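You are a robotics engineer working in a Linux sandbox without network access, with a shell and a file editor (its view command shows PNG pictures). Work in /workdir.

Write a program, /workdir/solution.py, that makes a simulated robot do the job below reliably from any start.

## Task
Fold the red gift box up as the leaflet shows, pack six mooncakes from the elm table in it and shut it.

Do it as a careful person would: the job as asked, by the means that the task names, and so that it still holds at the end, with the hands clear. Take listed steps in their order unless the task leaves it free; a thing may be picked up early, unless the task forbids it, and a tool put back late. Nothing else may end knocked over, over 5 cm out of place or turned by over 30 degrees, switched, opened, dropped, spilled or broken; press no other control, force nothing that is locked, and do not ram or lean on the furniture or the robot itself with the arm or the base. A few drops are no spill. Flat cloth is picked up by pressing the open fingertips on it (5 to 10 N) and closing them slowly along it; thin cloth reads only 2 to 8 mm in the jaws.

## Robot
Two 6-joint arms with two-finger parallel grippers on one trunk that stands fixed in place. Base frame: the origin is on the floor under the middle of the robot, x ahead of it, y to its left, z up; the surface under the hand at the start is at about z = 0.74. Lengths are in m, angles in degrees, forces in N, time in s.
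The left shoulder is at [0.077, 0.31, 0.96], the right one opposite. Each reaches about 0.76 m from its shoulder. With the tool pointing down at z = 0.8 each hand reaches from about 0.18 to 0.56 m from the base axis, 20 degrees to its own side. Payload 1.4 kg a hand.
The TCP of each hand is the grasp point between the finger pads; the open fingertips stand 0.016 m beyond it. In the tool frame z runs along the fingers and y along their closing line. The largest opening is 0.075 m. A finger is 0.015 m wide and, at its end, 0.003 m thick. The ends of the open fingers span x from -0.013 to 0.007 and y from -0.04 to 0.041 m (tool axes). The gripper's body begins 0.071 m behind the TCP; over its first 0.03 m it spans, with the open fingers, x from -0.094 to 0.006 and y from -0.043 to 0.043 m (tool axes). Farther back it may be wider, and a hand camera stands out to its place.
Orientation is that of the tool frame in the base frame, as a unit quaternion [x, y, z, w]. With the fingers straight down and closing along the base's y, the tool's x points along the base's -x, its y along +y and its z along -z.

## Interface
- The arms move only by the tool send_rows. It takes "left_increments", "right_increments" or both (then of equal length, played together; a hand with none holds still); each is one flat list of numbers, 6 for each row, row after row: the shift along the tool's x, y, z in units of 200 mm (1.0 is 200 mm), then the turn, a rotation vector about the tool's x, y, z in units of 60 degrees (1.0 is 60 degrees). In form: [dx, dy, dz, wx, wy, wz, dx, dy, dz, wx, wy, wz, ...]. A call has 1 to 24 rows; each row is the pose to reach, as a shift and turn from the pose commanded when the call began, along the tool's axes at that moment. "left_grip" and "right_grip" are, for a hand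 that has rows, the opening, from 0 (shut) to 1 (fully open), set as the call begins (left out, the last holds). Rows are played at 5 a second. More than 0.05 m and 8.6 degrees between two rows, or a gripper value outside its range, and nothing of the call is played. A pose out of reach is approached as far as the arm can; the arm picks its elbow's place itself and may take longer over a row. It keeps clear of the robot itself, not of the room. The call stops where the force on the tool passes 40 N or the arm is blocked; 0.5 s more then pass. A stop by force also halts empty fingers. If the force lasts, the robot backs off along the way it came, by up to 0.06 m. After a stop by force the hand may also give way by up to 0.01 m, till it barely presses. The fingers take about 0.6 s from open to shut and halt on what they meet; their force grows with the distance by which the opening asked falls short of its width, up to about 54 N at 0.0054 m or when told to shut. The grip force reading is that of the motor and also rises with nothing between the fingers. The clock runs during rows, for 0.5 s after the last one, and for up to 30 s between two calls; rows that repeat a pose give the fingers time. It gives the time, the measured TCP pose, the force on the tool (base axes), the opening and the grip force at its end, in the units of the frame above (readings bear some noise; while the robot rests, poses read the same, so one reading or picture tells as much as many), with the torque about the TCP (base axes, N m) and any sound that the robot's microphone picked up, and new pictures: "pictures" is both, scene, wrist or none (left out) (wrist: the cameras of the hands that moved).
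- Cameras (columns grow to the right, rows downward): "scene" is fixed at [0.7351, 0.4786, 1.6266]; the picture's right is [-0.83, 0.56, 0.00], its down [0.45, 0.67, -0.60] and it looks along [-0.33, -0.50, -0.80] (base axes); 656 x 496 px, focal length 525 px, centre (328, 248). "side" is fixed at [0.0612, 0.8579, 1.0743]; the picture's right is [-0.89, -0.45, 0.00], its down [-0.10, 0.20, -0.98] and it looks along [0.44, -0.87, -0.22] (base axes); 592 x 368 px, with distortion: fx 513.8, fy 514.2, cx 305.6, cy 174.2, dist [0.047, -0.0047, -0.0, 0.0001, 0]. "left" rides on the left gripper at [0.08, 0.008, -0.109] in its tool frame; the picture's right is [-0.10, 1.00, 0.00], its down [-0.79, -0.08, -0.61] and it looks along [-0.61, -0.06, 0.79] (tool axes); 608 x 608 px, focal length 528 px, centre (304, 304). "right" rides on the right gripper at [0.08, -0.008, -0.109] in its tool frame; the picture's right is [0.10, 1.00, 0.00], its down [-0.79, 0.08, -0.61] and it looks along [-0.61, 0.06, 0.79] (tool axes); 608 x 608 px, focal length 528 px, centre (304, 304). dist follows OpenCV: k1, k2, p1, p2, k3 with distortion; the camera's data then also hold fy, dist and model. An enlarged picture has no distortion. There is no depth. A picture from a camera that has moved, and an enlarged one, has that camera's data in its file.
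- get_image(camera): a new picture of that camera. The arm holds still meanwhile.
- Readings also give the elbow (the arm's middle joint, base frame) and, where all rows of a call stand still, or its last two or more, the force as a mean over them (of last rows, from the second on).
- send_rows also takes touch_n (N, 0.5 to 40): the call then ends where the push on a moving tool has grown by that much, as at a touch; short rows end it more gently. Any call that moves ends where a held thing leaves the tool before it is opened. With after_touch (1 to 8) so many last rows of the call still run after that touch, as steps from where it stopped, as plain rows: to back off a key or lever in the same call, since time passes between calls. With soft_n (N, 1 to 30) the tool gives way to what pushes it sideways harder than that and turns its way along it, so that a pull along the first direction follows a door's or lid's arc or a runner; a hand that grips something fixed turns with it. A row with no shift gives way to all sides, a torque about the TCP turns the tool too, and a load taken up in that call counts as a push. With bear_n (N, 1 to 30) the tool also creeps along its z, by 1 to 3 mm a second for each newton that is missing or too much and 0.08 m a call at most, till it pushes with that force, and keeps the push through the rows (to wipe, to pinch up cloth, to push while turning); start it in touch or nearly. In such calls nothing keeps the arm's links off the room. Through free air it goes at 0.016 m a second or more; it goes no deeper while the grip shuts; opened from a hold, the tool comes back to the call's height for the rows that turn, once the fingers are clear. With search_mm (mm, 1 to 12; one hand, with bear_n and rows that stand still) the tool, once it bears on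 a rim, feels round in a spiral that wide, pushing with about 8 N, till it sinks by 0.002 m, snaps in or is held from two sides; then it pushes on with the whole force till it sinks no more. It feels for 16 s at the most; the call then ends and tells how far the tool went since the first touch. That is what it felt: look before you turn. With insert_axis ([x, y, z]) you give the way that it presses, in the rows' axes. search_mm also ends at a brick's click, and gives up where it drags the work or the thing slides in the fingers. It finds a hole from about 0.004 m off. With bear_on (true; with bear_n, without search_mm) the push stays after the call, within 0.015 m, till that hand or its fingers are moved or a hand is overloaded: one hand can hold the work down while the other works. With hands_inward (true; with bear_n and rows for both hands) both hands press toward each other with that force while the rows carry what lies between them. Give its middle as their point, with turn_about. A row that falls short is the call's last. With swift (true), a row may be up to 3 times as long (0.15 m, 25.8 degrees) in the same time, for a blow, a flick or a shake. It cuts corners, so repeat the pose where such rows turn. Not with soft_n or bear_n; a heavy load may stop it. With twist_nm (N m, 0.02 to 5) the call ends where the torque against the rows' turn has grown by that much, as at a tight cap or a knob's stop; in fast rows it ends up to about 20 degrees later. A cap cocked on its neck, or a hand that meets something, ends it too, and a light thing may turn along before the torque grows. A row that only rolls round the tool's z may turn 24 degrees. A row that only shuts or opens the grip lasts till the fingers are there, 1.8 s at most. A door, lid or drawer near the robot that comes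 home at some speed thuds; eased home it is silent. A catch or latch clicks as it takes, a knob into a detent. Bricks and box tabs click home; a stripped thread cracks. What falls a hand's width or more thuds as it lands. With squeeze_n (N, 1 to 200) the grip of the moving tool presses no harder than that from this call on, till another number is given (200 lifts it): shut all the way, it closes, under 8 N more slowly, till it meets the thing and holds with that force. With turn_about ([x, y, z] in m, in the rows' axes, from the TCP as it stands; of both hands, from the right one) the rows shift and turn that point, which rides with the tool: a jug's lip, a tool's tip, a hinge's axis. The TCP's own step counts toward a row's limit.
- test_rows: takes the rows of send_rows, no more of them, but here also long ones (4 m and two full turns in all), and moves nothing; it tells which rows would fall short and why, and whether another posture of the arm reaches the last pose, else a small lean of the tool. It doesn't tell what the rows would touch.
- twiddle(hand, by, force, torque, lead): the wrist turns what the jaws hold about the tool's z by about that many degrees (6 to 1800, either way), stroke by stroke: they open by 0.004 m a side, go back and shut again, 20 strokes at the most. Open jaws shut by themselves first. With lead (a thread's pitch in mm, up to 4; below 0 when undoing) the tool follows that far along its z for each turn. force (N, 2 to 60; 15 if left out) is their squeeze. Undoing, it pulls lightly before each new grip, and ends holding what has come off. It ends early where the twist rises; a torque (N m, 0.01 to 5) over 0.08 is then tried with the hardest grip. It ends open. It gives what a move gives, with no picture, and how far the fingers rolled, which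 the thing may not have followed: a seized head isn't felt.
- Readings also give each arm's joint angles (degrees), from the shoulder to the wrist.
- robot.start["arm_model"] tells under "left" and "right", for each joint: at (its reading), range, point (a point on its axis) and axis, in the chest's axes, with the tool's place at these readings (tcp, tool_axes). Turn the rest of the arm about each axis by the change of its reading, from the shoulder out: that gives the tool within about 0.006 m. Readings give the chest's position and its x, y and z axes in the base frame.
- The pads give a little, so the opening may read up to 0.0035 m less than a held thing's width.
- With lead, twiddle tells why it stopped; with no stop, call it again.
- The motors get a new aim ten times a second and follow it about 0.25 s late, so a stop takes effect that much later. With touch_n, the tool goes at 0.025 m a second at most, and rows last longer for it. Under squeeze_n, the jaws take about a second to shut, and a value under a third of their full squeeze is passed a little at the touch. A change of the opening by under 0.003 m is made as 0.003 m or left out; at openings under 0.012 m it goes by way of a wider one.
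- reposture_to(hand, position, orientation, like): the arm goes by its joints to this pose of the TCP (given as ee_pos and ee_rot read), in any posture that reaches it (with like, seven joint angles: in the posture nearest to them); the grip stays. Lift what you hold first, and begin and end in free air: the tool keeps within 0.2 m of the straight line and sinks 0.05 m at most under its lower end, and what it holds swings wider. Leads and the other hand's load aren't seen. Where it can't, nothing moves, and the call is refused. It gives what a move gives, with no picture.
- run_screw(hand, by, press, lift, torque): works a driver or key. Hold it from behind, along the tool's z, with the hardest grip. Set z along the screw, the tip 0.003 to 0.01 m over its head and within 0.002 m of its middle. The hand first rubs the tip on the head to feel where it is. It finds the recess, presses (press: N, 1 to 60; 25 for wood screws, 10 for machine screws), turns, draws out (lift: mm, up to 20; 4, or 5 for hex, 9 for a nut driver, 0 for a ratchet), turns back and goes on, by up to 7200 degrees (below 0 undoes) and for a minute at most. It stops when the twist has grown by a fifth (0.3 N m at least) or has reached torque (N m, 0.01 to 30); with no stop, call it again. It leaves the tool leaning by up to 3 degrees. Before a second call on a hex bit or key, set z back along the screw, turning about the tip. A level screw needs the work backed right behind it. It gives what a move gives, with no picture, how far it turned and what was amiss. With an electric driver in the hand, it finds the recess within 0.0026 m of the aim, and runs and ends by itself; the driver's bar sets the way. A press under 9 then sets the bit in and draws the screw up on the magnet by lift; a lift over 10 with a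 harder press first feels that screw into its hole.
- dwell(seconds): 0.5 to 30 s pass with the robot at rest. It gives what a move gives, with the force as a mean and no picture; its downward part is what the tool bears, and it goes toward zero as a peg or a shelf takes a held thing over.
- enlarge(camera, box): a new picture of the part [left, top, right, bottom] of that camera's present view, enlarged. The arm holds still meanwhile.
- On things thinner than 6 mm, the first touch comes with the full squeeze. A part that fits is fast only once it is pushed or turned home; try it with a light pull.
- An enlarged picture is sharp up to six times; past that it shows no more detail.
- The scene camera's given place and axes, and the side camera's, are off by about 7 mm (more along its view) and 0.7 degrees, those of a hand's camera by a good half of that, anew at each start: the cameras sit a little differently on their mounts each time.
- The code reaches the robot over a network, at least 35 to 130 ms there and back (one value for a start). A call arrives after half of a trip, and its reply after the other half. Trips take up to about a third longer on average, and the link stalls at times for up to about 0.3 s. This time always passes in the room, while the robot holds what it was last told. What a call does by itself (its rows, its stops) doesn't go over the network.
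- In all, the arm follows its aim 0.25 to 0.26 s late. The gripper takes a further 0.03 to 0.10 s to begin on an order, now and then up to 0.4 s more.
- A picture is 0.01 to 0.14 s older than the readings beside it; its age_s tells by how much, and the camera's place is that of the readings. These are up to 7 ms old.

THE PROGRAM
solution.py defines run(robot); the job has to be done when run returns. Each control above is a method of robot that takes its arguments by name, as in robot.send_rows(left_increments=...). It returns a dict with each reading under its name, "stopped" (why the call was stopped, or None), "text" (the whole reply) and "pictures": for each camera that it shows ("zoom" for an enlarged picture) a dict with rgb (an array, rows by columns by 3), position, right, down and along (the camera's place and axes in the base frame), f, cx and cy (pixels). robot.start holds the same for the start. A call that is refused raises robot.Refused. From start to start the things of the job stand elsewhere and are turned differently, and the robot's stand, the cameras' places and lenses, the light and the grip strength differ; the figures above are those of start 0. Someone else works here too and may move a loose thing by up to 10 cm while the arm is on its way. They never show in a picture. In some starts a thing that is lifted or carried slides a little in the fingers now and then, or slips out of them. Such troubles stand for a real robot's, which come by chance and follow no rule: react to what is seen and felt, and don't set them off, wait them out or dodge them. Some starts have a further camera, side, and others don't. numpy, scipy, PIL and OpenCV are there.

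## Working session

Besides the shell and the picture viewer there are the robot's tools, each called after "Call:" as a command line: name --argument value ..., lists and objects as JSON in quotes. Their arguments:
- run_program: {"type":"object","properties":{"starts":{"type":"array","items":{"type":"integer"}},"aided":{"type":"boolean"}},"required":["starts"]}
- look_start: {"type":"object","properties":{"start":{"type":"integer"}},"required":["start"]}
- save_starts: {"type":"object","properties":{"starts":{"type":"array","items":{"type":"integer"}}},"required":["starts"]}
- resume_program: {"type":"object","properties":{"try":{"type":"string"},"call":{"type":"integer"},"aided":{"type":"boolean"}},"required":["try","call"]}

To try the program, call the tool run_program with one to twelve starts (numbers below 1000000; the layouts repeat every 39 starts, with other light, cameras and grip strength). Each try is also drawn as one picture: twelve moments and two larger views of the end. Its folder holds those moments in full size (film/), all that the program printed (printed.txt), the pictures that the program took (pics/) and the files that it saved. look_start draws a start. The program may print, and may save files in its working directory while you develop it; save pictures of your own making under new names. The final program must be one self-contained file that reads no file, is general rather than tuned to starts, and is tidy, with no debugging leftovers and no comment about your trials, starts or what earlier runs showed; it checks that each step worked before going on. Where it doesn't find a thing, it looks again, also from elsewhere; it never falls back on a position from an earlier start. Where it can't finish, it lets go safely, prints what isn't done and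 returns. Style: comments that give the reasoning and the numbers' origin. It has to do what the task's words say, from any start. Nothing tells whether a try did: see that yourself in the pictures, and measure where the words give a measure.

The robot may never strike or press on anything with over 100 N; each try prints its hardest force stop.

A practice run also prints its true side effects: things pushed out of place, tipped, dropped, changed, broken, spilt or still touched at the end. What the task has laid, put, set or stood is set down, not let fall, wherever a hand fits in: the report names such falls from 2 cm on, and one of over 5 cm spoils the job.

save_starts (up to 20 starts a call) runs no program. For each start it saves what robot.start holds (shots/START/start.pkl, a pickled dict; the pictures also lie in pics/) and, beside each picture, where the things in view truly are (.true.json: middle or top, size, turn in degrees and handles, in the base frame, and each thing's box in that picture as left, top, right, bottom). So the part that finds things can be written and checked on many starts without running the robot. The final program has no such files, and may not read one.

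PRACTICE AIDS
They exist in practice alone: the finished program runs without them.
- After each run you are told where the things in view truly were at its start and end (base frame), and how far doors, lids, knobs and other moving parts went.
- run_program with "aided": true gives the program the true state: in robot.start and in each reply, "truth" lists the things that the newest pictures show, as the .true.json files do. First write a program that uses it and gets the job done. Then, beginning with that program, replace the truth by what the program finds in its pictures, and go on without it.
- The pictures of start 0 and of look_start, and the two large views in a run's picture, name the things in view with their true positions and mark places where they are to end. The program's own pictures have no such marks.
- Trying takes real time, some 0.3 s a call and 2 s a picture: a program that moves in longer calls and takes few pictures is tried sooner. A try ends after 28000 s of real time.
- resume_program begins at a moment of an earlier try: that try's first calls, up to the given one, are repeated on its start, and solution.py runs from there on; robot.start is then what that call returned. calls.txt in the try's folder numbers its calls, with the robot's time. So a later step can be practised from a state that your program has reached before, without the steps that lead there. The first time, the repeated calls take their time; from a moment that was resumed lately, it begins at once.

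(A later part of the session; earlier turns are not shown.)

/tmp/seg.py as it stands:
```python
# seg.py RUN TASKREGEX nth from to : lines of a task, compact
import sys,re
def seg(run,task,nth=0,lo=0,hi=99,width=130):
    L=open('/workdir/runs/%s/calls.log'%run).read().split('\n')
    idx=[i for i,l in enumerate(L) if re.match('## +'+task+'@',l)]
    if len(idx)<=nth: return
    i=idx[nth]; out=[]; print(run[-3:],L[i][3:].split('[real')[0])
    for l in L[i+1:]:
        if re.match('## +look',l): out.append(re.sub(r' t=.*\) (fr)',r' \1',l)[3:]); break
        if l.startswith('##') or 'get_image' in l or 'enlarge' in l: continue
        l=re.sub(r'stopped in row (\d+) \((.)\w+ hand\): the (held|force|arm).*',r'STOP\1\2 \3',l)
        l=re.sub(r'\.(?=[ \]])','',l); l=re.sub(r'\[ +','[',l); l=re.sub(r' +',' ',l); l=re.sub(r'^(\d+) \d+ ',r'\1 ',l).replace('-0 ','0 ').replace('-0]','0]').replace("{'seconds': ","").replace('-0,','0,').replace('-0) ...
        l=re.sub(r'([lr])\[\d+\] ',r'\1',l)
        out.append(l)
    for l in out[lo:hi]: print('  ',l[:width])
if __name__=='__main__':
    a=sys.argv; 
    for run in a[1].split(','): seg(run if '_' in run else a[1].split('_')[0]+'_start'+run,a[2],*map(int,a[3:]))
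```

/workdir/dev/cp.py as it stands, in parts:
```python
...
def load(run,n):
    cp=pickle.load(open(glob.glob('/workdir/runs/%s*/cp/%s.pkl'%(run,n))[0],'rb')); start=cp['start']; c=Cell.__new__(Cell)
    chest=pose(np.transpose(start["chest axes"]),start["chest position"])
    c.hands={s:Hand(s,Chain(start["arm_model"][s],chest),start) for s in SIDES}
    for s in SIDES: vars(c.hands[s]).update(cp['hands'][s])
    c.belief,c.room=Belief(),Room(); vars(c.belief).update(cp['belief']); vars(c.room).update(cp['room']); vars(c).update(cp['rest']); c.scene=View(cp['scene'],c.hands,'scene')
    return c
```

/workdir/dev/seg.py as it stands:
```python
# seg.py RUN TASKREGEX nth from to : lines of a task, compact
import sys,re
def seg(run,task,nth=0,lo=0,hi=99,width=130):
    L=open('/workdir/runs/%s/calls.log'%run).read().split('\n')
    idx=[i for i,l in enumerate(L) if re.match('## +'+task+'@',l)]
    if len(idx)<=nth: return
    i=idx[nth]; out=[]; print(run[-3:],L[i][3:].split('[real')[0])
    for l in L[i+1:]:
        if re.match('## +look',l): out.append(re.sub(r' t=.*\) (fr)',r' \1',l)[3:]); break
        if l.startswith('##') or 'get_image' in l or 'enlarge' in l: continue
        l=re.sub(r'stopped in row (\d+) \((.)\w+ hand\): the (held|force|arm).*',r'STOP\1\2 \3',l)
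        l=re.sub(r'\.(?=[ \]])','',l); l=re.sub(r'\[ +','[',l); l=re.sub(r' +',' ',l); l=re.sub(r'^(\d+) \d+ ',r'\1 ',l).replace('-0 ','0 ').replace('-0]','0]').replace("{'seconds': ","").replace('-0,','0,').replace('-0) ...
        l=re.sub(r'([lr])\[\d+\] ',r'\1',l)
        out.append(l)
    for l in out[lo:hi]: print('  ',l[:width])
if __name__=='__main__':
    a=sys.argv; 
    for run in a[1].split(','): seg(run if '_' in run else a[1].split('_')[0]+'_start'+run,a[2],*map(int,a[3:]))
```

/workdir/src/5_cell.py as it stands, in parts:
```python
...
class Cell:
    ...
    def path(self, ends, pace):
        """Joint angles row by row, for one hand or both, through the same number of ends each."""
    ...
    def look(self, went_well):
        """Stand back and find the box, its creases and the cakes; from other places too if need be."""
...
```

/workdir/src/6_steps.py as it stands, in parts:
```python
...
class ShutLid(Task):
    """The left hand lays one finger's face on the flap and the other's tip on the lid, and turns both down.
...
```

```bash
cd /workdir; for s in 117 122; do echo == $s; grep -v "^ *$" runs/103_start$s/out.txt | sed -n '/^LiftLid/,$p' | grep -v "held thing" | cut -c1-200 | head -46; done
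```

```text
== 117
LiftLid@256 0.72 right (14, 0.04, -30, 1) (0.02, 30, 60, 0)  [real 779 cpu 24]
  look@279 t=554 v3 1.2s B(0.422,-0.002,181) fr89 ri81 in98 ba32 li16 fl5 sN88 sF90 feN90 feF90 beN87 beF87 | err(4,5,0.1) fl-5  cakes 6+0
Carry@279 1.03 left ('front', 0, 0, -1)  -> (0.39,0.06,140) [real 847 cpu 28]
  look@290 t=572 v3 1.3s B(0.389,0.056,140) fr89 ri81 in98 ba32 li16 fl5 sN88 sF90 feN90 feF90 beN87 beF87 | err(2,6,-0.5)   cakes 6+0
wF@290 0.57 right (45, 1, 0, 0) (0, -1, 0)  [real 871 cpu 29]
  look@308 t=609 v3 1.3s B(0.388,0.057,140) fr89 ri81 in98 ba32 li16 fl5 sN88 sF90 feN90 feF90 beN87 beF87 wF86 | err(2,7,-0.1)   cakes 6+0
Carry@308 1.03 left ('front', 0, 0, -1)  -> (0.42,0.06,164) [real 946 cpu 34]
  look@319 t=629 v3 0.9s B(0.419,0.057,163) fr89 ri81 in98 ba32 li16 fl5 sN88 sF90 feN90 feF90 beN87 beF87 wF86 | err(3,5,-0.9)   cakes 5+0
wN@322 0.39 right (45, -1, 50, 0) (0, -1, 0)  [real 974 cpu 36]
  look@340 t=665 v3 1.4s B(0.418,0.055,163) fr89 ri81 in98 ba32 li16 fl5 sN88 sF90 feN90 feF90 beN87 beF87 wN85 wF86 | err(2,5,-0.4)   cakes 6+0
flap@340 0.60 right (10, -0.04, -20, 1) (0, -1, 0)  [real 1036 cpu 38]
  look@358 t=701 v3 1.4s B(0.420,0.057,162) fr89 ri81 in98 ba32 li16 fl70 sN89 sF90 feN90 feF90 beN87 beF87 wN85 wF86 | err(2,5,-0.6)  STALE? ba=13 VISION FAIL cakes 6+0
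c1@358 0.83 left (18, 195) (18, 150) [596. 231.]->[465.   7.] [real 1101 cpu 42]
  look@372 t=730 v3 1.4s B(0.420,0.057,162) fr89 ri81 in98 ba12 li16 fl70 sN89 sF90 feN90 feF90 beN87 beF87 wN85 wF86 | err(2,5,-0.6)   cakes 5+1
c2@372 0.83 left (30, 135) (30, 120) [501. 250.]->[482.  61.] [real 1136 cpu 46]
  look@385 t=755 v3 1.4s B(0.421,0.057,162) fr89 ri81 in98 ba12 li16 fl70 sN89 sF90 feN90 feF90 beN87 beF87 wN85 wF86 | err(2,5,-0.7)   cakes 4+2
c3@385 1.03 left (18, 270) (18, 165) [331. 200.]->[410.  25.] [real 1169 cpu 50]
  look@399 t=786 v3 1.5s B(0.421,0.057,162) fr89 ri81 in98 ba12 li16 fl70 sN89 sF90 feN90 feF90 beN87 beF87 wN85 wF86 | err(2,5,-0.7)   cakes 3+3
c4@399 0.87 right (18, 255) (18, 225) [ 463. -337.]->[428.  79.] [real 1208 cpu 55]
  look@413 t=816 v3 0.9s B(0.421,0.057,162) fr89 ri81 in98 ba12 li16 fl70 sN89 sF90 feN90 feF90 beN87 beF87 wN85 wF86 | err(2,5,-0.7)   cakes 2+4
c5@413 0.76 right (18, 180) (18, 225) [ 599. -400.]->[355.  42.] [real 1247 cpu 58]
  look@427 t=848 v3 0.9s B(0.420,0.057,162) fr89 ri81 in98 ba12 li16 fl70 sN89 sF90 feN90 feF90 beN87 beF87 wN85 wF86 | err(3,5,-0.7)   cakes 1+5
c6@427 0.76 right (18, 105) (18, 225) [ 380. -350.]->[372.  97.] [real 1287 cpu 62]
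  look@441 t=880 v3 1.3s B(0.420,0.057,162) fr89 ri81 in98 ba12 li16 fl70 sN89 sF90 feN90 feF90 beN87 beF87 wN85 wF86 | err(3,5,-0.8)   cakes 0+6
ShutLid@441 0.38 left (35, -1) (55, 0, 1)  [real 1328 cpu 68]
  look@476 t=956 v3 2.5s B(0.401,0.117,176) fr89 ri84 in95 ba65 li41 fl72 sN89 sF88 feN90 feF90 beN87 beF87 wN85 wF79 | err(3,4,-0.5) li-6  cakes 0+6
Carry@476 0.60 left ('front', 0.04, 35, -1)  -> (0.39,0.09,156) [real 1483 cpu 75]
  look@487 t=976 v3 0.4s B(0.390,0.093,157) fr89 ri84 in95 ba65 li41 fl72 sN89 sF89 feN90 feF90 beN87 beF87 wN85 wF79 | err(2,4,-0.2) in+4 STALE? ba=52 VISION FAIL cakes 0+6
  look@490 t=976 v3 0.4s B(0.390,0.093,157) fr89 ri84 in95 ba65 li41 fl72 sN89 sF89 feN90 feF90 beN87 beF87 wN85 wF79 | err(2,4,-0.2) in+4 STALE? ba=52 VISION FAIL cakes 0+6
ShutLid@490 0.57 left (35, -1) (55, 20, 1)  [real 1512 cpu 77]
  look@516 t=1033 v3 0.9s B(0.382,0.113,168) fr89 ri85 in94 ba48 li33 fl70 sN89 sF89 feN90 feF90 beN87 beF87 wN85 wF77 | err(2,4,-1.0) ri-5 in+5  cakes 0+6
ShutLid@516 0.36 left (35, -1) (55, 20, 1)  [real 1616 cpu 78]
  look@542 t=1090 v3 1.2s B(0.371,0.132,181) fr89 ri86 in93 ba48 li32 fl72 sN89 sF89 feN90 feF90 beN87 beF87 wN85 wF76 | err(4,3,-0.1) ri-6 in+6 wN+9 fl+14 STALE? wF=89 VISION FAIL cakes 0+6
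ShutLid@542 0.44 left (0, -1) (55, -35, 1)  [real 1720 cpu 80]
  TROUBLE@558 the box isn't where it was in ['do:2181', 'g:2725', 'g:2709']
  look@566 t=1144 v3 1.0s B(0.387,0.144,187) fr89 ri87 in92 ba67 li42 fl72 sN89 sF89 feN90 feF90 beN87 beF87 wN85 wF76 | err(4,2,-0.8) ri-7 in+7 STALE? ba=53 VISION FAIL cakes 0+6
ShutLid@566 0.46 left (0, -1) (55, -35, 1)  [real 1825 cpu 82]
  look@597 t=1208 v3 2.3s B(0.381,0.205,178) fr89 ri87 in92 ba61 li45 fl75 sN89 sF89 feN90 feF91 beN87 beF87 wN83 wF70 | err(3,2,0.1) ri-7 in+7  cakes 0+6
ShutLid@597 0.27 left (0, -1) (55, -20, 1)  [real 1954 cpu 88]
  look@623 t=1265 v3 1.6s B(0.393,0.241,168) fr89 ri87 in92 ba43 li34 fl58 sN89 sF89 feN90 feF90 beN87 beF87 wN79 wF70 | err(2,13,-0.8) fl+16 li-18 ba+19 VISION FAIL cakes 0+6
  look@627 t=1271 v3 1.1s B(0.394,0.251,168) fr89 ri87 in92 ba43 li34 fl58 sN89 sF89 feN90 feF90 beN87 beF87 wN79 wF70 | err(2,2,-0.6) ri-7 in+7  cakes 0+6
  look@631 t=1275 v3 1.0s B(0.394,0.251,168) fr89 ri87 in92 ba43 li34 fl58 sN89 sF89 feN90 feF90 beN87 beF87 wN79 wF70 | err(3,2,-0.8) ri-7 in+7  cakes 0+6
  look@634 t=1275 v3 0.5s B(0.394,0.251,168) fr89 ri87 in92 ba43 li34 fl58 sN89 sF89 feN90 feF90 beN87 beF87 wN79 wF70 | err(3,2,-0.8) ri-7 in+7  cakes 0+6
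  look@637 t=1275 v3 0.5s B(0.394,0.252,168) fr89 ri87 in92 ba43 li34 fl58 sN89 sF89 feN90 feF90 beN87 beF87 wN79 wF70 | err(3,2,-0.8) ri-7 in+7  cakes 0+6
  look@640 t=1275 v3 0.4s B(0.393,0.252,168) fr89 ri87 in92 ba43 li34 fl58 sN89 sF89 feN90 feF90 beN87 beF87 wN79 wF70 | err(3,2,-0.8) ri-7 in+7  cakes 0+6
END
== 122
LiftLid@293 0.77 right (14, 0.04, -30, 1) (0.02, 30, 60, 0)  [real 912 cpu 29]
  look@316 t=625 v3 1.4s B(0.411,0.015,183) fr89 ri81 in98 ba32 li16 fl5 sN84 sF91 feN90 feF90 beN87 beF87 | err(4,1,-0.1) fl-4  cakes 6+0
Carry@316 1.03 left ('front', 0, 0, -1)  -> (0.42,0.06,156) [real 992 cpu 33]
  look@327 t=645 v3 1.3s B(0.419,0.059,157) fr89 ri80 in98 ba32 li15 fl5 sN88 sF91 feN90 feF90 beN87 beF87 | err(6,3,0.7)   cakes 6+0
wF@327 0.38 right (65, 1, 0, 0) (0, -1, 0)  [real 1016 cpu 35]
  look@345 t=682 v3 1.4s B(0.419,0.058,157) fr89 ri80 in99 ba32 li14 fl5 sN88 sF91 feN90 feF90 beN87 beF87 wF86 | err(6,2,0.4)   cakes 6+0
Carry@345 1.03 left ('front', 0, 0, -1)  -> (0.42,0.06,164) [real 1090 cpu 40]
  look@356 t=700 v3 1.0s B(0.420,0.058,163) fr89 ri79 in99 ba32 li14 fl5 sN88 sF91 feN90 feF90 beN87 beF87 wF86 | err(6,2,0.3)   cakes 6+0
wN@356 0.43 right (45, -1, 50, 0) (0, -1, 0)  [real 1112 cpu 41]
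  look@374 t=736 v3 1.5s B(0.419,0.057,163) fr89 ri79 in99 ba32 li15 fl5 sN88 sF91 feN90 feF90 beN87 beF87 wN85 wF86 | err(6,2,0.6)   cakes 6+0
Carry@374 1.03 left ('front', 0, 0, -1)  -> (0.42,0.06,172) [real 1183 cpu 44]
  look@385 t=753 v3 0.9s B(0.421,0.059,171) fr89 ri80 in99 ba32 li15 fl5 sN88 sF91 feN90 feF90 beN87 beF87 wN85 wF86 | err(5,1,0.3)   cakes 6+0
flap@385 0.83 right (10, 0, -20, 1) (0, -1, 0)  [real 1205 cpu 45]
  look@403 t=788 v3 1.2s B(0.422,0.060,171) fr89 ri80 in99 ba32 li15 fl70 sN88 sF91 feN90 feF90 beN87 beF87 wN85 wF86 | err(4,0,0.1)  STALE? ba=12 VISION FAIL cakes 6+0
c1@403 1.02 left (18, 195) (18, 150) [511. 307.]->[474.  18.] [real 1273 cpu 49]
  look@416 t=813 v3 0.8s B(0.422,0.060,171) fr89 ri80 in99 ba12 li15 fl70 sN88 sF91 feN90 feF90 beN87 beF87 wN85 wF86 | err(4,0,0.1)   cakes 5+1
c2@416 0.81 left (30, 195) (30, 120) [586. 320.]->[483.  74.] [real 1304 cpu 52]
  look@429 t=838 v3 0.8s B(0.422,0.060,171) fr89 ri80 in99 ba12 li15 fl70 sN88 sF91 feN90 feF90 beN87 beF87 wN85 wF86 | err(4,0,0.2)   cakes 4+2
c3@429 1.04 left (18, 270) (18, 165) [381. 278.]->[417.  27.] [real 1332 cpu 55]
  look@443 t=867 v3 0.8s B(0.422,0.061,171) fr89 ri80 in99 ba12 li15 fl70 sN88 sF91 feN90 feF90 beN87 beF87 wN85 wF86 | err(4,0,0.2)   cakes 3+3
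c4@443 1.02 right (18, 195) (18, 225) [ 548. -298.]->[426.  83.] [real 1368 cpu 58]
  TROUBLE@445 a cake isn't where it was in ['do:2490']
  look@451 t=878 v3 1.2s B(0.422,0.061,171) fr89 ri80 in99 ba12 li15 fl70 sN88 sF91 feN90 feF90 beN87 beF87 wN85 wF86 | err(4,-0,0.2)   cakes 3+3
c4@451 0.77 right (18, 180) (18, 225) [ 558. -323.]->[426.  83.] [real 1382 cpu 61]
  look@465 t=908 v3 0.7s B(0.422,0.061,171) fr89 ri80 in99 ba12 li15 fl70 sN88 sF91 feN90 feF90 beN87 beF87 wN85 wF86 | err(4,-0,0.2)   cakes 2+4
c5@465 0.86 right (18, 150) (18, 210) [ 465. -307.]->[360.  36.] [real 1416 cpu 63]
  look@479 t=936 v3 1.2s B(0.422,0.061,171) fr89 ri80 in99 ba12 li15 fl70 sN88 sF91 feN90 feF90 beN87 beF87 wN85 wF86 | err(4,0,0.2)   cakes 1+5
MoveCake@479 0.84 right (30, 180) (30, 210) [ 664. -320.]->[ 552. -314.] [real 1454 cpu 68]
  look@491 t=962 v3 0.8s B(0.422,0.061,171) fr89 ri80 in99 ba12 li15 fl70 sN88 sF91 feN90 feF90 beN87 beF87 wN85 wF86 | err(4,-0,0.2)   cakes 1+5
c6@491 0.73 right (18, 180) (18, 225) [ 552. -314.]->[369.  92.] [real 1481 cpu 71]
  look@505 t=989 v3 1.3s B(0.422,0.061,171) fr89 ri80 in99 ba12 li15 fl70 sN88 sF91 feN90 feF90 beN87 beF87 wN85 wF86 | err(4,-0,0.2)   cakes 0+6
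ShutLid@505 0.44 left (35, -1) (55, 0, 1)  [real 1517 cpu 76]
  look@538 t=1064 v3 2.7s B(0.407,0.113,178) fr89 ri81 in98 ba62 li46 fl71 sN89 sF88 feN90 feF90 beN87 beF87 wN85 wF70 | err(4,-1,0.1)   cakes 0+6
  look@542 t=1068 v3 0.4s B(0.407,0.113,178) fr89 ri81 in98 ba62 li46 fl71 sN89 sF88 feN90 feF90 beN87 beF87 wN85 wF70 | err(4,-1,0.1)   cakes 0+6
  look@545 t=1068 v3 0.4s B(0.407,0.113,178) fr89 ri81 in98 ba62 li46 fl71 sN89 sF88 feN90 feF90 beN87 beF87 wN85 wF70 | err(4,-1,0.1)   cakes 0+6
  look@548 t=1068 v3 0.5s B(0.407,0.113,178) fr89 ri81 in98 ba62 li46 fl71 sN89 sF88 feN90 feF90 beN87 beF87 wN85 wF70 | err(4,-1,0.2)   cakes 0+6
  look@551 t=1068 v3 0.4s B(0.407,0.113,178) fr89 ri81 in98 ba62 li46 fl71 sN89 sF88 feN90 feF90 beN87 beF87 wN85 wF70 | err(4,-1,0.2)   cakes 0+6
  look@554 t=1068 v3 0.4s B(0.407,0.113,178) fr89 ri81 in98 ba62 li46 fl71 sN89 sF88 feN90 feF90 beN87 beF87 wN85 wF70 | err(4,-1,0.2)   cakes 0+6
  look@557 t=1068 v3 0.4s B(0.407,0.113,178) fr89 ri81 in98 ba62 li46 fl71 sN89 sF88 feN90 feF90 beN87 beF87 wN85 wF70 | err(4,-1,0.2)   cakes 0+6
END
[sim 1068 calls 557 real 1696 cpu 86 rss 433]
```

```bash
cd /workdir; python3 dev/seg.py 103_start117,122 ShutLid 0 0 40 260 | cut -c1-230; grep -h "^ShutLid" runs/103_*/out.txt runs/100_*/out.txt | cut -c1-50 | tr '\n' ';'
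```

```text
117 ShutLid@441 0.38 left (35, -1) (55, 0, 1)  
   442 l[3 -82 81] w10.2 F[1 0 1] r[2 281 68] w0.0 F[1 0 1] B(-3,-5,1) 
   444 l[0 -77 42] w10.8 F[0 -2 9] B(-2,-5,1) 
   445 r[-2 224 45] w0.0 F[-1 0 -1] B(-2,-5,1) 
   446 l[-1 -75 42] w9.9 F[-1 -7 8] r[-4 65 58] w0.0 F[2 7 5] B(-3,-2,1) ri84 fr91 in95 ba91 li37 beF90 
   447 l[-1 -74 42] w9.9 F[0 -8 10] r[-4 62 56] w0.0 F[1 9 5] B(-3,-2,1) li45 beF95 
   448 dwell 4} fr91 ri84 in95 ba91 li44 feN91 feF90 beF103
   449 l[-2 -76 41] w10.4 F[1 -3 7] r[0 18 98] w0.0 F[1 7 8] B(-3,-2,1) 
   450 dwell 4} fr91 ri84 in95 li45 fl70 feN90 feF90 wF83
   451 l[0 -107 141] w9.9 F[-1 0 -1] B(-3,-3,1) wF82 beF91 beN92 
   452 l[0 -57 146] w70.0 F[0 0 0] B(-3,-3,1) 
   454 l[-24 -33 109] w70.3 F[1 2 9] B(-3,-6,1) 
   455 r[0 105 29] w0.0 F[1 0 3] B(-3,-6,1) 
   456 r[0 74 31] w0.0 F[1 1 2] B(-3,-6,1) 
   457 l[-24 -16 99] w70.3 F[0 -1 7] r[0 74 31] w0.0 F[0 1 1] B(-3,-6,1) fl77 beF90 beN90 
   458 l[-22 3 97] w70.3 F[0 -6 8] r[-1 73 31] w0.0 F[0 7 0] B(-3,-6,1) ba89 li38 fl97 
   459 l[-22 -2 88] w70.6 F[-1 -6 10] r[-1 73 31] w0.0 F[1 8 0] B(-3,-6,1) li45 
   460 l[-29 -2 93] w69.7 F[0 -1 1] r[1 77 26] w0.0 F[1 0 0] B(-3,-6,1) fl80 wF79 STOP4l held
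   461 l[-25 -6 85] w69.9 F[-1 -5 16] r[-1 73 30] w0.0 F[0 7 0] B(-3,-7,1) ba87 li49 fl76 
   462 l[-23 11 99] w70.1 F[-2 -7 9] r[0 76 28] w0.0 F[0 8 0] B(-1,-10,2) ba74 beF88 
   463 l[-22 5 90] w70.3 F[-2 -6 9] r[0 76 28] w0.0 F[0 10 0] B(-1,-10,2) li57 beN88 
   464 l[-31 6 96] w69.6 F[0 0 0] r[1 81 22] w0.0 F[0 1 0] B(-1,-10,2) li52 fl80 sF88 STOP4l held
   465 l[-15 8 80] w69.9 F[0 -8 15] r[-1 72 30] w0.0 F[2 8 -3] B(9,-18,8) ba66 li62 fl104 
   466 l[-10 34 92] w70.1 F[-2 -5 8] r[-1 70 26] w0.0 F[2 6 -5] B(23,-27,15 t1) li66 ba47 fl111 
   467 l[-8 28 85] w69.9 F[-1 -5 9] r[-1 70 25] w0.0 F[0 6 -5] B(22,-28,15) li70 fl113 
   468 l[-7 38 84] w69.9 F[1 -3 14] r[-1 70 25] w0.0 F[0 5 -5] B(22,-28,15) fl127 
   469 l[-11 9 82] w70.7 F[4 1 22] r[-2 74 25] w0.0 F[-1 1 -4] B(22,-28,15) li73 fl97 
   470 dwell 3} ba45 li74 fl97 sF88 beN87 beF87 wN85 wF78
   471 l[5 -19 102] w70.0 F[0 1 -1] r[-1 115 94] w0.0 F[-1 0 -2] B(35,-52,14) li47 fl92 ba66 STOP7l held
   472 l[1 -23 107] w69.9 F[-1 1 -1] r[1 119 90] w0.0 F[0 0 -1] B(34,-55,14) fl76 
   473 l[211 -135 241] w74.8 F[1 0 -1] r[59 340 239] w75.0 F[0 0 0] B(34,-56,14) fl72 li41 
     look@476 fr89 ri84 in95 ba65 li41 fl72 sN89 sF88 feN90 feF90 beN87 beF87 wN85 wF79 | err(3,4,-0.5) li-6  cakes 0+6
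122 ShutLid@505 0.44 left (35, -1) (55, 0, 1)  
   506 l[2 -84 84] w10.6 F[0 0 0] r[2 284 66] w0.0 F[1 -1 0] B(-4,0,0) 
   508 l[0 -75 41] w11.2 F[0 -1 10] B(-6,2,-1) 
   509 r[-2 223 43] w0.0 F[0 0 0] B(-6,2,-1) 
   510 l[1 -73 42] w10.9 F[1 -6 8] r[-3 75 47] w0.0 F[2 5 3] B(-6,2,-1) ba91 li22 beF90 beN90 
   511 l[1 -72 42] w10.9 F[2 -6 8] r[-10 74 44] w0.0 F[-3 11 5] B(-6,2,-1) li20 beF93 
   512 dwell 4} fr91 ri80 in98 ba91 li20 feN91 feF90 beF98
   513 l[0 -74 41] w11.2 F[0 -4 8] r[-1 19 99] w0.0 F[-1 7 9] B(-6,2,-1) li45 
   514 dwell 4} fr91 ri81 in98 ba91 li45 fl70 feN91 feF90
   515 l[1 -105 141] w9.9 F[1 -1 -1] B(-7,1,-1) wF83 beN92 
   516 l[0 -59 144] w70.1 F[0 0 0] B(-7,1,-1) 
   518 l[-20 -30 104] w70.4 F[2 1 8] B(-7,-2,-1) 
   519 r[-1 104 27] w0.0 F[0 1 0] B(-7,-2,-1) wF82 
   520 r[0 74 31] w0.0 F[-1 0 0] B(-7,-2,-1) 
   521 l[-20 -12 96] w70.4 F[0 -2 6] r[0 74 31] w0.0 F[0 1 0] B(-7,-2,-1) ba88 fl82 beN89 beF89 
   522 l[-17 6 95] w70.7 F[0 -6 9] r[0 74 30] w0.0 F[1 8 0] B(-7,-2,-1) ba85 li42 fl94 
   523 l[-17 1 86] w71.0 F[0 -6 10] r[0 75 30] w0.0 F[1 9 2] B(-7,-2,-1) ba83 li51 
   524 l[-23 4 92] w70.1 F[1 0 1] r[1 78 26] w0.0 F[0 0 0] B(-7,-2,-1) fl82 STOP4l held
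   525 l[-20 1 85] w70.1 F[2 -5 20] r[0 74 29] w0.0 F[1 8 0] B(-7,-2,-1) li53 fl79 
   526 l[-16 17 98] w70.4 F[0 -6 8] r[3 74 27] w0.0 F[1 10 -1] B(-4,-10,-1) ba66 li57 beN87 
   527 l[-16 17 94] w70.4 F[1 -5 14] r[3 74 26] w0.0 F[0 8 -1] B(-4,-11,-1) ba64 li62 fl85 
   528 l[-15 24 95] w70.1 F[4 -6 19] r[3 74 27] w0.0 F[2 8 0] B(-4,-11,-1) fl96 beF88 wF79 
   529 l[-13 40 101] w70.4 F[1 -4 9] r[5 72 22] w0.0 F[0 7 -4] B(-3,-20,-1) ba48 li66 sF89 
   530 l[-13 35 96] w70.1 F[1 -3 14] r[5 72 22] w0.0 F[1 7 -4] B(-3,-20,-1) li72 fl99 wF77 
   531 l[-9 34 84] w70.1 F[1 -5 14] r[5 70 22] w0.0 F[-1 6 -5] B(0,-21,0) fl118 wF74 
   532 l[-12 17 78] w71.0 F[2 1 16] r[4 77 16] w0.0 F[0 -1 -4] B(0,-22,1) ba36 li80 fl104 beN94 wF70 
   533 dwell 3} ba35 li81 fl104 sF88 beN100 beF87 wN85 wF70
   534 l[2 -21 103] w70.1 F[-1 1 -1] r[-1 116 92] w0.0 F[-2 0 -1] B(19,-49,7) li54 fl80 ba62 beN87 
   535 l[188 -165 239] w74.9 F[0 0 0] r[110 329 238] w74.9 F[-1 0 1] B(19,-50,7) fl71 li46 
     look@538 fr89 ri81 in98 ba62 li46 fl71 sN89 sF88 feN90 feF90 beN87 beF87 wN85 wF70 | err(4,-1,0.1)   cakes 0+6
ShutLid@441 0.38 left (35, -1) (55, 0, 1)  [real 1;ShutLid@490 0.57 left (35, -1) (55, 20, 1)  [real ;ShutLid@516 0.36 left (35, -1) (55, 20, 1)  [real ;ShutLid@542 0.44 left (0, -1) (55, -35, 1)  [real ;ShutLid@566 0.46 left (0, -1) (55, -35, 1)  [real ;ShutLid@597 0.27 left (0, -1) (55, -20, 1)  [real ;ShutLid@492 0.48 left (35, -1) (55, 0, 1)  [real 1;ShutLid@569 0.40 left (35, -1) (55, 0, 1)  [real 1;ShutLid@458 0.38 left (0, -1) (55, -35, 1)  [real ;ShutLid@443 0.49 left (35, -1) (55, 0, 1)  [real 1;ShutLid@505 0.44 left (35, -1) (55, 0, 1)  [real 1;ShutLid@536 0.48 left (35, -1) (55, 0, 1)  [real 1;ShutLid@512 0.43 left (35, -1) (55, 0, 1)  [real 1;ShutLid@629 0.46 left (35, -1) (55, 0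, 1)  [real 1;ShutLid@496 0.46 left (35, -1) (55, 0, 1)  [real 1;ShutLid@518 0.58 left (35, -1) (55, 0, 1)  [real 1;ShutLid@492 0.47 left (35, -1) (55, 0, 1)  [real 1;ShutLid@439 0.48 left (35, -1) (55, 0, 1)  [real 1;ShutLid@478 0.51 left (35, -1) (55, 0, 1)  [real 1;ShutLid@505 0.55 left (35, -1) (55, 20, 1)  [real ;ShutLid@530 0.66 left (35, -1) (55, 20, 1)  [real ;ShutLid@420 0.43 left (35, -1) (55, 0, 1)  [real 1;ShutLid@480 0.60 left (35, -1) (55, 0, 1)  [real 1;ShutLid@440 0.40 left (35, -1) (55, 0, 1)  [real 1;ShutLid@445 0.46 left (35, -1) (55, 0, 1)  [real 1;ShutLid@534 0.48 left (0, -1) (55, -35, 1)  [real ;
```

```bash
cd /workdir; sed -n 1,75p src/2_*.py | cut -c1-170; for r in 103_start64 103_start65 103_start118 103_start119 103_start120 103_start121 103_start123 103_start124; do grep -B1 "^ShutLid" runs/$r/out.txt | head -1 | cut -c24-130;  python3 dev/seg.py $r ShutLid 0 4 9 260 | tail -n +2 | sed 's/^ *[0-9]* l\[[^]]*\] w[0-9.]* F\[[^]]*\]//; s/B([^)]*)//; s/w0.0//' | tr '\n' '|' | cut -c1-400; echo; done
```

```text
# ------------------------------------------------------------------------------------------------
# The carton. Box frame: the origin is on the table under the middle of the floor panel, y points
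# to the lid, z up; +x is the "near" side. The outlines are the die line in mm, measured on
# pictures of the flat blank. Creases lie in the card's middle plane.

CARD = 2.7 * MM
NEAR, FAR = 1, -1
CAKE_RADIUS, CAKE_HEIGHT = 24 * MM, 26 * MM
# The cakes' tops when packed: 10 mm between them, and room along the walls for the wings and the flap.
SPOTS = [np.array([x, y, CARD + CAKE_HEIGHT]) for x, y in MM * grid((-58, 0, 58), (34, -23))]


def die_line():
    """name: (parent, point on the crease, axis that folds the panel up, outline anticlockwise)."""
    def mirrored(*half):
        return list(half) + [(-x, y) for x, y in half[::-1]]

    panels = {
        "floor": (None, (0, 0), X, mirrored((96.4, -74.1), (96.4, 74.2))),
        "front": ("floor", (0, -74.1), -X, mirrored((97.9, -115.2), (97.9, -74.1))),
        "rim": ("front", (0, -115.2), -X, mirrored((94.1, -121.9), (94.1, -115.2))),
        "inner": ("rim", (0, -121.9), -X, mirrored((90.9, -162), (94.1, -121.9))),
        "back": ("floor", (0, 74.2), X, mirrored((96.4, 74.2), (96.4, 115.2))),
        "lid": ("back", (0, 115.2), X, mirrored((92.5, 115.2), (92.5, 253.1))),
        "flap": ("lid", (0, 253.1), X, mirrored((87, 253.1), (75.5, 285.6))),
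    }
    halves = {
        "side": ("floor", (96.4, 0), -Y, [(96.4, -70.7), (137.5, -70.7), (137.5, 70.7), (96.4, 70.7)]),
        "front ear": ("side", (118, -70.7), -X,
                      [(100, -70.7), (100, -124.8), (125.7, -124.8), (135.6, -104.8), (135.6, -70.7)]),
        "back ear": ("side", (118, 70.7), X,
                     [(100, 70.7), (135.6, 70.7), (135.6, 98.9), (125.6, 118.8), (100, 118.8)]),
        "wing": ("lid", (92.2, 184), -Y, [(92.2, 121.1), (96.9, 122.1), (101.9, 124.4), (110.7, 132.9),
                                          (117.9, 143.5), (125, 157.4), (125, 233.5), (92.2, 245.9)]),
    }
    for (name, (parent, (x, y), axis, outline)), s in itertools.product(halves.items(), (NEAR, FAR)):
        panels[name, s] = ((parent, s) if parent in halves else parent, (s * x, y), axis * [1, s, 1],
                           [(s * a, b) for a, b in outline[::s]])
    return {name: (parent, np.array([x * MM, y * MM, CARD / 2]), axis, np.array(outline) * MM)
            for name, (parent, (x, y), axis, outline) in panels.items()}


def lineage(name):
    """The creases between a panel and the floor, its own first."""
    return [] if name == "floor" else [name] + lineage(PANELS[name][0])


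def borders(outline):
    """The corners of an outline, each with the step to the next and that edge's outward normal."""
    steps = np.roll(outline, -1, 0) - outline
    return outline, steps, unit(steps[:, ::-1] * [1, -1])


def half_planes(outline):
    """An outline as eight half planes (normal x, normal y, offset)."""
    corners, _, normals = borders(outline)
    return np.resize(np.column_stack([normals, (normals * corners).sum(1)]), (8, 3))


PANELS = die_line()
NAMES = list(PANELS)
CREASES = NAMES[1:]
HINGES = {name: hinge(*PANELS[name][1:3]) for name in CREASES}
HALF_PLANES = np.array([half_planes(panel[3]) for panel in PANELS.values()])
CARRIES = np.array([[crease in lineage(name) for name in NAMES] for crease in CREASES])
# With its tabs in their slots, the front wall holds these creases fast.
LOCKED = {"front": 89.3, "rim": 80, "inner": 99, **{("side", s): 88.3 for s in (NEAR, FAR)},
          **{("front ear", s): 89.7 for s in (NEAR, FAR)}}


def fold(angles):
    """Each panel's motion from its place in the flat blank, for the creases' angles in their order."""
    motions = np.zeros(angles.shape[:-1] + (len(NAMES), 4, 4)) + np.eye(4)
4s B(0.419,0.059,163) fr89 ri82 in97 ba12 li15 fl70 sN88 sF89 feN90 feF90 beN87 beF85 wN85 wF86 | err(16,8,
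 r[-6 70 48]  F[0 13 6]  li30 beF96 |   636 dwell 4} fr91 ri82 in97 ba91 li30 feN91 feF91 beF102| r[-2 17 82]  F[3 2 3]  li60 in96 ri83 |   638 dwell 4} fr89 ri83 in96 ba91 li60 fl70 feN90 wF86|  |

s B(0.421,0.062,172) fr89 ri81 in98 ba12 li13 fl70 sN89 sF89 feN90 feF90 beN87 beF85 wN85 wF86 | err(-3,2,-
 r[-6 68 53]  F[1 9 6]  li38 beF99 |   503 dwell 4} fr91 ri81 in98 ba91 li38 feN91 feF91 beF102| r[-4 15 86]  F[0 0 2]  li56 |   505 dwell 4} fr91 ri81 in98 ba91 li56 fl70 feN91 feF91|  beF90 beN90 |

s B(0.420,0.082,172) fr89 ri83 in96 ba13 li8 fl71 sN89 sF90 feN90 feF90 beN86 beF86 wN85 wF86 | err(7,-1,-0
 r[-7 73 43]  F[-2 9 4]  li11 |   499 dwell 4} fr91 ri83 in96 ba91 li11 feN90 feF90 beF92| r[0 15 87]  F[-1 0 2]  li54 |   501 dwell 4} fr91 ri83 in96 ba91 li54 fl71 feN90 feF90|  STOP6l held|

8s B(0.394,0.061,165) fr89 ri80 in99 ba13 li18 fl70 sN89 sF89 feN90 feF90 beN87 beF85 wN85 wF86 | err(12,3,
 r[-3 55 60]  F[1 5 4]  li52 |   576 dwell 4} fr91 ri81 in98 ba91 li52 fl70 feN90 beF91| r[-2 14 84]  F[1 1 3]  li57 |   578 dwell 4} fr91 ri81 in98 ba91 li57 fl70 feN90 feF90|  beN90 |

s B(0.407,0.045,184) fr89 ri80 in99 ba11 li16 fl70 sN88 sF88 feN90 feF90 beN87 beF84 wN85 wF86 | err(6,-1,-
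 r[-1 54 57]  F[2 5 3]  li68 beN92 |   465 dwell 4} fr91 ri81 in98 ba91 li68 fl70 feF91 beN91| r[8 14 79]  F[1 0 3]  |   467 dwell 4} fr91 ri81 in98 li68 fl70 feN91 feF91 wN86|  ba88 beN89 |

s B(0.421,0.033,164) fr89 ri81 in98 ba12 li17 fl70 sN89 sF89 feN90 feF90 beN86 beF87 wN85 wF86 | err(9,2,-0
 r[-5 62 55]  F[0 9 5]  li46 beF93 |   450 dwell 4} fr91 ri82 in97 ba91 li47 feN91 feF91 beF100| r[-2 16 85]  F[-2 0 3]  li54 |   452 dwell 4} fr91 ri82 in97 ba91 li54 fl70 feN91 feF90|  STOP4l held|

3s B(0.423,0.062,171) fr89 ri80 in98 ba12 li16 fl70 sN89 sF89 feN90 feF90 beN87 beF87 wN85 wF87 | err(-1,0,
 r[-1 68 53]  F[1 9 5]  li40 beF94 beN94 |   543 dwell 4} fr91 ri81 in98 ba91 li40 feN91 beN102 beF102| r[0 18 85]  F[0 0 3]  li55 |   545 dwell 4} fr91 ri81 in98 ba91 li55 fl70 feN91 feF91|  beF90 beN90 |

2s B(0.416,0.032,163) fr89 ri82 in97 ba11 li14 fl70 sN89 sF90 feN90 feF90 beN87 beF87 wN85 wF86 | err(8,2,0
 r[-7 66 53]  F[2 11 6]  li40 beF99 |   519 dwell 4} fr91 ri83 in96 ba91 li40 feN91 feF91 beF104| r[-4 15 84]  F[3 3 3]  li56 in96 |   521 dwell 4} fr91 ri83 in96 ba91 li56 fl70 feN91 feF90|  beF90 beN90 |
```

```bash
cd /workdir; cat > /tmp/w1.py <<'EOF'
import pickle,glob,re,os,sys
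for run in sorted(sum((glob.glob('/workdir/runs/%s_*'%a) for a in sys.argv[1:]),[])):
    out=open(run+'/out.txt').read(); m=re.search(r'^ShutLid@(\d+)',out,re.M)
    if not m: continue
    n=int(m[1]); f=glob.glob(run+'/rec/%04d_*'%n)
    t=pickle.load(open(f[0],'rb'))['views'][-1]['truth']['now']
    sides=re.findall(r'^(s[NF]|u\w*)@\d+ [\d.]+ (\w)\w+ (\(.*?\))',out,re.M)
    after=[re.findall(r's%s(\d+)'%k,x)[0] for k in 'NF' for x in re.findall(r'^s%s@.*?\n  look@[^\n]*'%k,out,re.M|re.S)[-1:] for x in [x.split('look@')[-1]]]
    print(os.path.basename(run),' '.join('%s %.1f'%(k[0][0]+'NF'[k[1]<0],t[k]) for k in [('side',1),('side',-1),('wing',1),('wing',-1)]),'shut goes',len(re.findall(r'^ShutLid@',out,re.M)),'after fold',after,' '.join(a+b+c.replace(' ','') for a,b,c in sides if a!='sN'))
EOF
python3 /tmp/w1.py 099 100 103
```

```text
099_start100 sN 88.6 sF 88.6 wN 85.2 wF 86.2 shut goes 1 after fold ['86', '88'] sFl(0,35,-1)
099_start112 sN 88.7 sF 88.7 wN 85.4 wF 86.2 shut goes 1 after fold ['86', '88'] sFl(-0.045,0,-1) sFl(0,0,-1) uNr(0,0,-1)
099_start80 sN 88.5 sF 88.5 wN 85.0 wF 85.6 shut goes 1 after fold ['83', '88'] sFl(0,35,-1) uNl(0,0,1)
099_start83 sN 88.7 sF 89.5 wN 85.3 wF 86.2 shut goes 1 after fold ['86', '89'] sFl(-0.045,35,-1)
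099_start87 sN 88.6 sF 88.6 wN 85.0 wF 86.2 shut goes 5 after fold ['86', '88'] sFl(0,35,-1)
099_start91 sN 88.5 sF 88.5 wN 85.5 wF 86.0 shut goes 1 after fold ['86', '84'] sFl(0,35,-1)
099_start94 sN 88.6 sF 89.1 wN 85.2 wF 86.2 shut goes 1 after fold ['86', '88'] sFl(0,35,-1)
099_start95 sN 88.5 sF 88.6 wN 84.9 wF 86.0 shut goes 1 after fold ['86', '87'] sFl(-0.045,35,-1)
100_start63 sN 88.7 sF 90.0 wN 85.0 wF 86.4 shut goes 1 after fold ['86', '89'] sFl(0,35,-1) sFl(0,20,-1)
100_start64 sN 88.6 sF 90.1 wN 85.3 wF 85.7 shut goes 1 after fold ['86', '90'] sFr(0.045,-35,1) sFl(0,35,-1) sFl(-0.045,0,1) sFl(-0.045,20,-1) sFl(0,20,-1)
100_start67 sN 88.5 sF 88.6 wN 85.2 wF 86.1 shut goes 1 after fold ['86', '87'] sFl(-0.045,35,-1)
100_start68 sN 88.7 sF 88.7 wN 85.6 wF 86.2 shut goes 3 after fold ['86', '88'] sFl(0,35,-1)
100_start70 sN 88.6 sF 88.6 wN 85.0 wF 86.2 shut goes 1 after fold ['86', '87'] sFl(0,20,-1)
100_start72 sN 88.7 sF 88.7 wN 85.1 wF 86.1 shut goes 1 after fold ['86', '88'] sFl(0,35,-1)
100_start76 sN 88.5 sF 88.5 wN 85.1 wF 86.0 shut goes 1 after fold ['86', '88'] sFl(0,20,-1)
100_start77 sN 88.6 sF 89.2 wN 85.4 wF 85.6 shut goes 1 after fold ['86', '88'] sFl(0,35,-1) uNr(0,0,-1)
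100_start92 sN 88.7 sF 88.7 wN 85.2 wF 86.1 shut goes 1 after fold ['85', '88'] sFl(-0.045,35,-1)
103_start117 sN 88.6 sF 90.4 wN 84.8 wF 86.1 shut goes 6 after fold ['86', '88'] sFl(-0.045,35,-1)
103_start118 sN 88.8 sF 89.7 wN 84.8 wF 86.2 shut goes 1 after fold ['86', '87'] sFl(0,20,-1) sFl(0,20,-1)
103_start119 sN 88.6 sF 88.6 wN 85.4 wF 86.0 shut goes 1 after fold ['80', '88'] sFl(0,35,-1)
103_start120 sN 88.5 sF 88.5 wN 85.2 wF 86.2 shut goes 1 after fold ['87', '88'] sFl(0.045,35,-1) uNr(0,0,-1)
103_start121 sN 88.6 sF 89.2 wN 85.1 wF 86.1 shut goes 1 after fold ['86', '88'] sFl(0,35,-1)
103_start122 sN 88.5 sF 91.0 wN 85.4 wF 86.4 shut goes 1 after fold ['86', '89'] sFl(0,35,-1) sFl(-0.045,20,-1)
103_start123 sN 88.6 sF 88.6 wN 85.0 wF 86.7 shut goes 1 after fold ['87', '81'] sFl(0,35,-1) sFl(-0.045,20,-1) uFr(0,-20,1)
103_start124 sN 88.6 sF 89.8 wN 85.0 wF 86.1 shut goes 1 after fold ['86', '88'] sFr(0,0,1) sFr(0,0,1)
103_start64 sN 88.5 sF 88.6 wN 85.4 wF 85.6 shut goes 1 after fold ['86', '89'] sFr(0.045,-35,1) sFl(0,35,-1)
103_start65 sN 88.6 sF 88.6 wN 85.0 wF 86.1 shut goes 1 after fold ['86', '87'] sFl(0,35,-1)
```

```bash
cd /workdir; cat > /tmp/w2.py <<'EOF'
import pickle,glob,re,os,sys
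for run in sys.argv[2:]:
    run='/workdir/runs/'+run; last=None; o=[]
    for f in sorted(glob.glob(run+'/rec/*look*')):
        d=pickle.load(open(f,'rb')); t=d['views'][-1]['truth']['now'].get(eval(sys.argv[1]),0)
        if last is None or abs(t-last)>0.25: o.append('%s:%.1f'%(str(d['task']).replace(' ','').replace("'",''),t))
        last=t
    print(os.path.basename(run),' '.join(o))
EOF
python3 /tmp/w2.py "('side',-1)" 103_start117 103_start122 103_start118 103_start124 100_start63 100_start64 103_start65
```

```text
103_start117 RaiseSides:35.7 (side,1):25.9 (side,-1):88.2 CreaseRim:83.0 Carry:90.5 ShutLid:88.5
103_start122 Drag:0.0 RaiseSides:32.9 (side,1):26.0 (side,-1):82.1 (side,-1):89.1 (backear,-1):89.9 CreaseRim:85.7 LiftLid:91.0 ShutLid:88.3
103_start118 RaiseSides:27.7 (side,1):26.2 (side,-1):82.8 (side,-1):87.4 (backear,-1):88.2 (frontear,-1):87.9 LiftLid:89.9
103_start124 RaiseSides:27.2 (side,-1):81.2 (side,-1):88.3 (backear,-1):88.6 CreaseRim:88.2 Carry:89.9
100_start63 Drag:0.0 RaiseSides:28.4 (side,1):25.9 (side,-1):68.8 (side,-1):88.7 (backear,-1):89.4 (frontear,-1):89.9 CreaseRim:89.6 LiftLid:90.0
100_start64 RaiseSides:31.2 (side,-1):21.3 (side,-1):89.8 (backear,-1):89.9 (frontear,-1):90.2 CreaseRim:88.9 LiftLid:90.2
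103_start65 RaiseSides:27.3 (side,1):26.9 (side,-1):87.3 CreaseRim:86.6 Carry:88.4
```

```bash
cd /workdir; python3 dev/seg.py 103_start64 RollFront 0 17 52 200 | cut -c1-130;  python3 dev/seg.py 103_start123 RollFront 0 17 52 200 | cut -c1-130
```

```text
t64 RollFront@210 0.58 left (20, -1) (0.058, 42, 270, 0)  
   230 l[2 -59 3] w26.8 F[0 -3 4] B(-18,-1,0) 
   231 l[1 -59 4] w26.8 F[0 -2 2] B(-18,-1,0) 
   232 l[1 -60 4] w24.8 F[-1 -2 4] B(-18,-1,0) in59 
   233 l[1 -61 4] w24.6 F[-1 -2 1] B(-17,-1,0) fr89 
   234 l[0 -65 5] w19.0 F[1 -2 0] B(-18,0,0) in86 ri80 STOP2l held
   235 l[1 -64 5] w19.0 F[0 0 2] r[-4 62 3] w59.2 F[-4 -3 13] B(-18,0,0) 
   236 l[0 -66 5] w19.0 F[-1 1 0] B(-18,0,0) 
   237 l[-1 -69 5] w12.8 F[-1 -1 1] B(-18,0,0) in108 ri70 STOP2l held
   238 l[1 -70 5] w12.8 F[0 -1 0] r[-5 63 3] w59.4 F[-4 -2 16] B(-17,1,0) 
   239 l[1 -70 5] w12.8 F[0 0 0] B(-17,1,0) 
   240 l[0 -70 5] w8.8 F[0 1 0] B(-17,1,0) 
   241 l[1 -70 5] w14.0 F[-1 1 0] B(-17,1,0) 
   242 l[2 -70 24] w14.0 F[0 -1 -1] B(-17,1,0) 
   243 l[3 -70 24] w9.0 F[0 0 0] B(-17,1,0) in110 
   244 l[3 -70 24] w8.6 F[0 0 1] B(-17,1,0) 
   245 l[3 -70 22] w8.6 F[0 1 4] B(-17,1,0) 
   246 l[4 -70 21] w8.6 F[-1 1 8] B(-17,1,0) 
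   247 l[5 -70 19] w8.6 F[-1 1 13] B(-17,1,0) 
   248 l[6 -71 18] w8.6 F[-1 0 18] B(-17,1,0) 
   249 l[3 -70 23] w8.6 F[4 -1 3] B(-17,1,-1) 
   250 l[6 -71 20] w13.6 F[0 0 0] B(-17,1,-1) in108 
   251 l[3 -71 8] w13.6 F[0 0 1] B(-17,1,-1) 
   252 l[3 -70 8] w8.8 F[2 -1 2] B(-16,1,-1) 
   253 l[3 -70 8] w13.8 F[0 0 1] B(-16,1,-1) 
   254 l[3 -70 25] w13.8 F[1 -1 -1] B(-16,1,-1) 
   255 l[2 -70 25] w8.6 F[-1 1 1] B(-16,1,-1) in111 
   256 l[2 -70 25] w8.6 F[1 1 0] B(-16,1,-1) 
   257 l[3 -70 23] w8.6 F[-1 1 5] B(-16,1,-1) 
   258 l[4 -70 22] w8.6 F[-1 1 10] B(-16,1,-1) 
   259 l[5 -70 20] w8.8 F[-1 1 14] B(-16,1,-1) 
   260 l[6 -71 19] w8.8 F[-2 2 17] B(-16,1,-1) ri72 in108 
   261 l[2 -70 24] w8.8 F[1 0 3] B(-16,1,-1) 
   262 l[3 -70 24] w13.8 F[1 -1 1] B(-16,1,-1) ri70 
   263 l[2 -70 8] w13.8 F[0 -1 0] B(-16,1,-1) 
   264 l[2 -69 7] w8.6 F[0 1 1] B(-16,1,-1) 
123 RollFront@248 0.65 left (0, -1) (0.058, 30, 270, 180)  
   268 r[-2 55 7] w68.1 F[0 0 1] B(2,-2,0) feF90 
   269 r[1 85 55] w68.1 F[-2 -1 -1] B(2,-2,0) 
   270 l[-1 -60 4] w36.3 F[0 0 1] B(2,-4,0 t4) in41 fr88 ri95 ba-2 feN89 
   271 l[3 -69 52] w37.3 F[2 0 -2] B(7,-11,0 t1) ba-4 
   272 l[162 -252 245] w75.0 F[0 0 0] r[160 250 241] w75.0 F[0 -1 1] B(5,-14,0) feN87 in25 ri68 fr52 
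     look@275 fr52 ri68 in25 ba-4 sN88 sF81 feN87 feF89 beN87 beF86 | err(-3,0,-0.9) feN-5 in-20 ri+34 STALE? feF=75 VISION FAIL c
```

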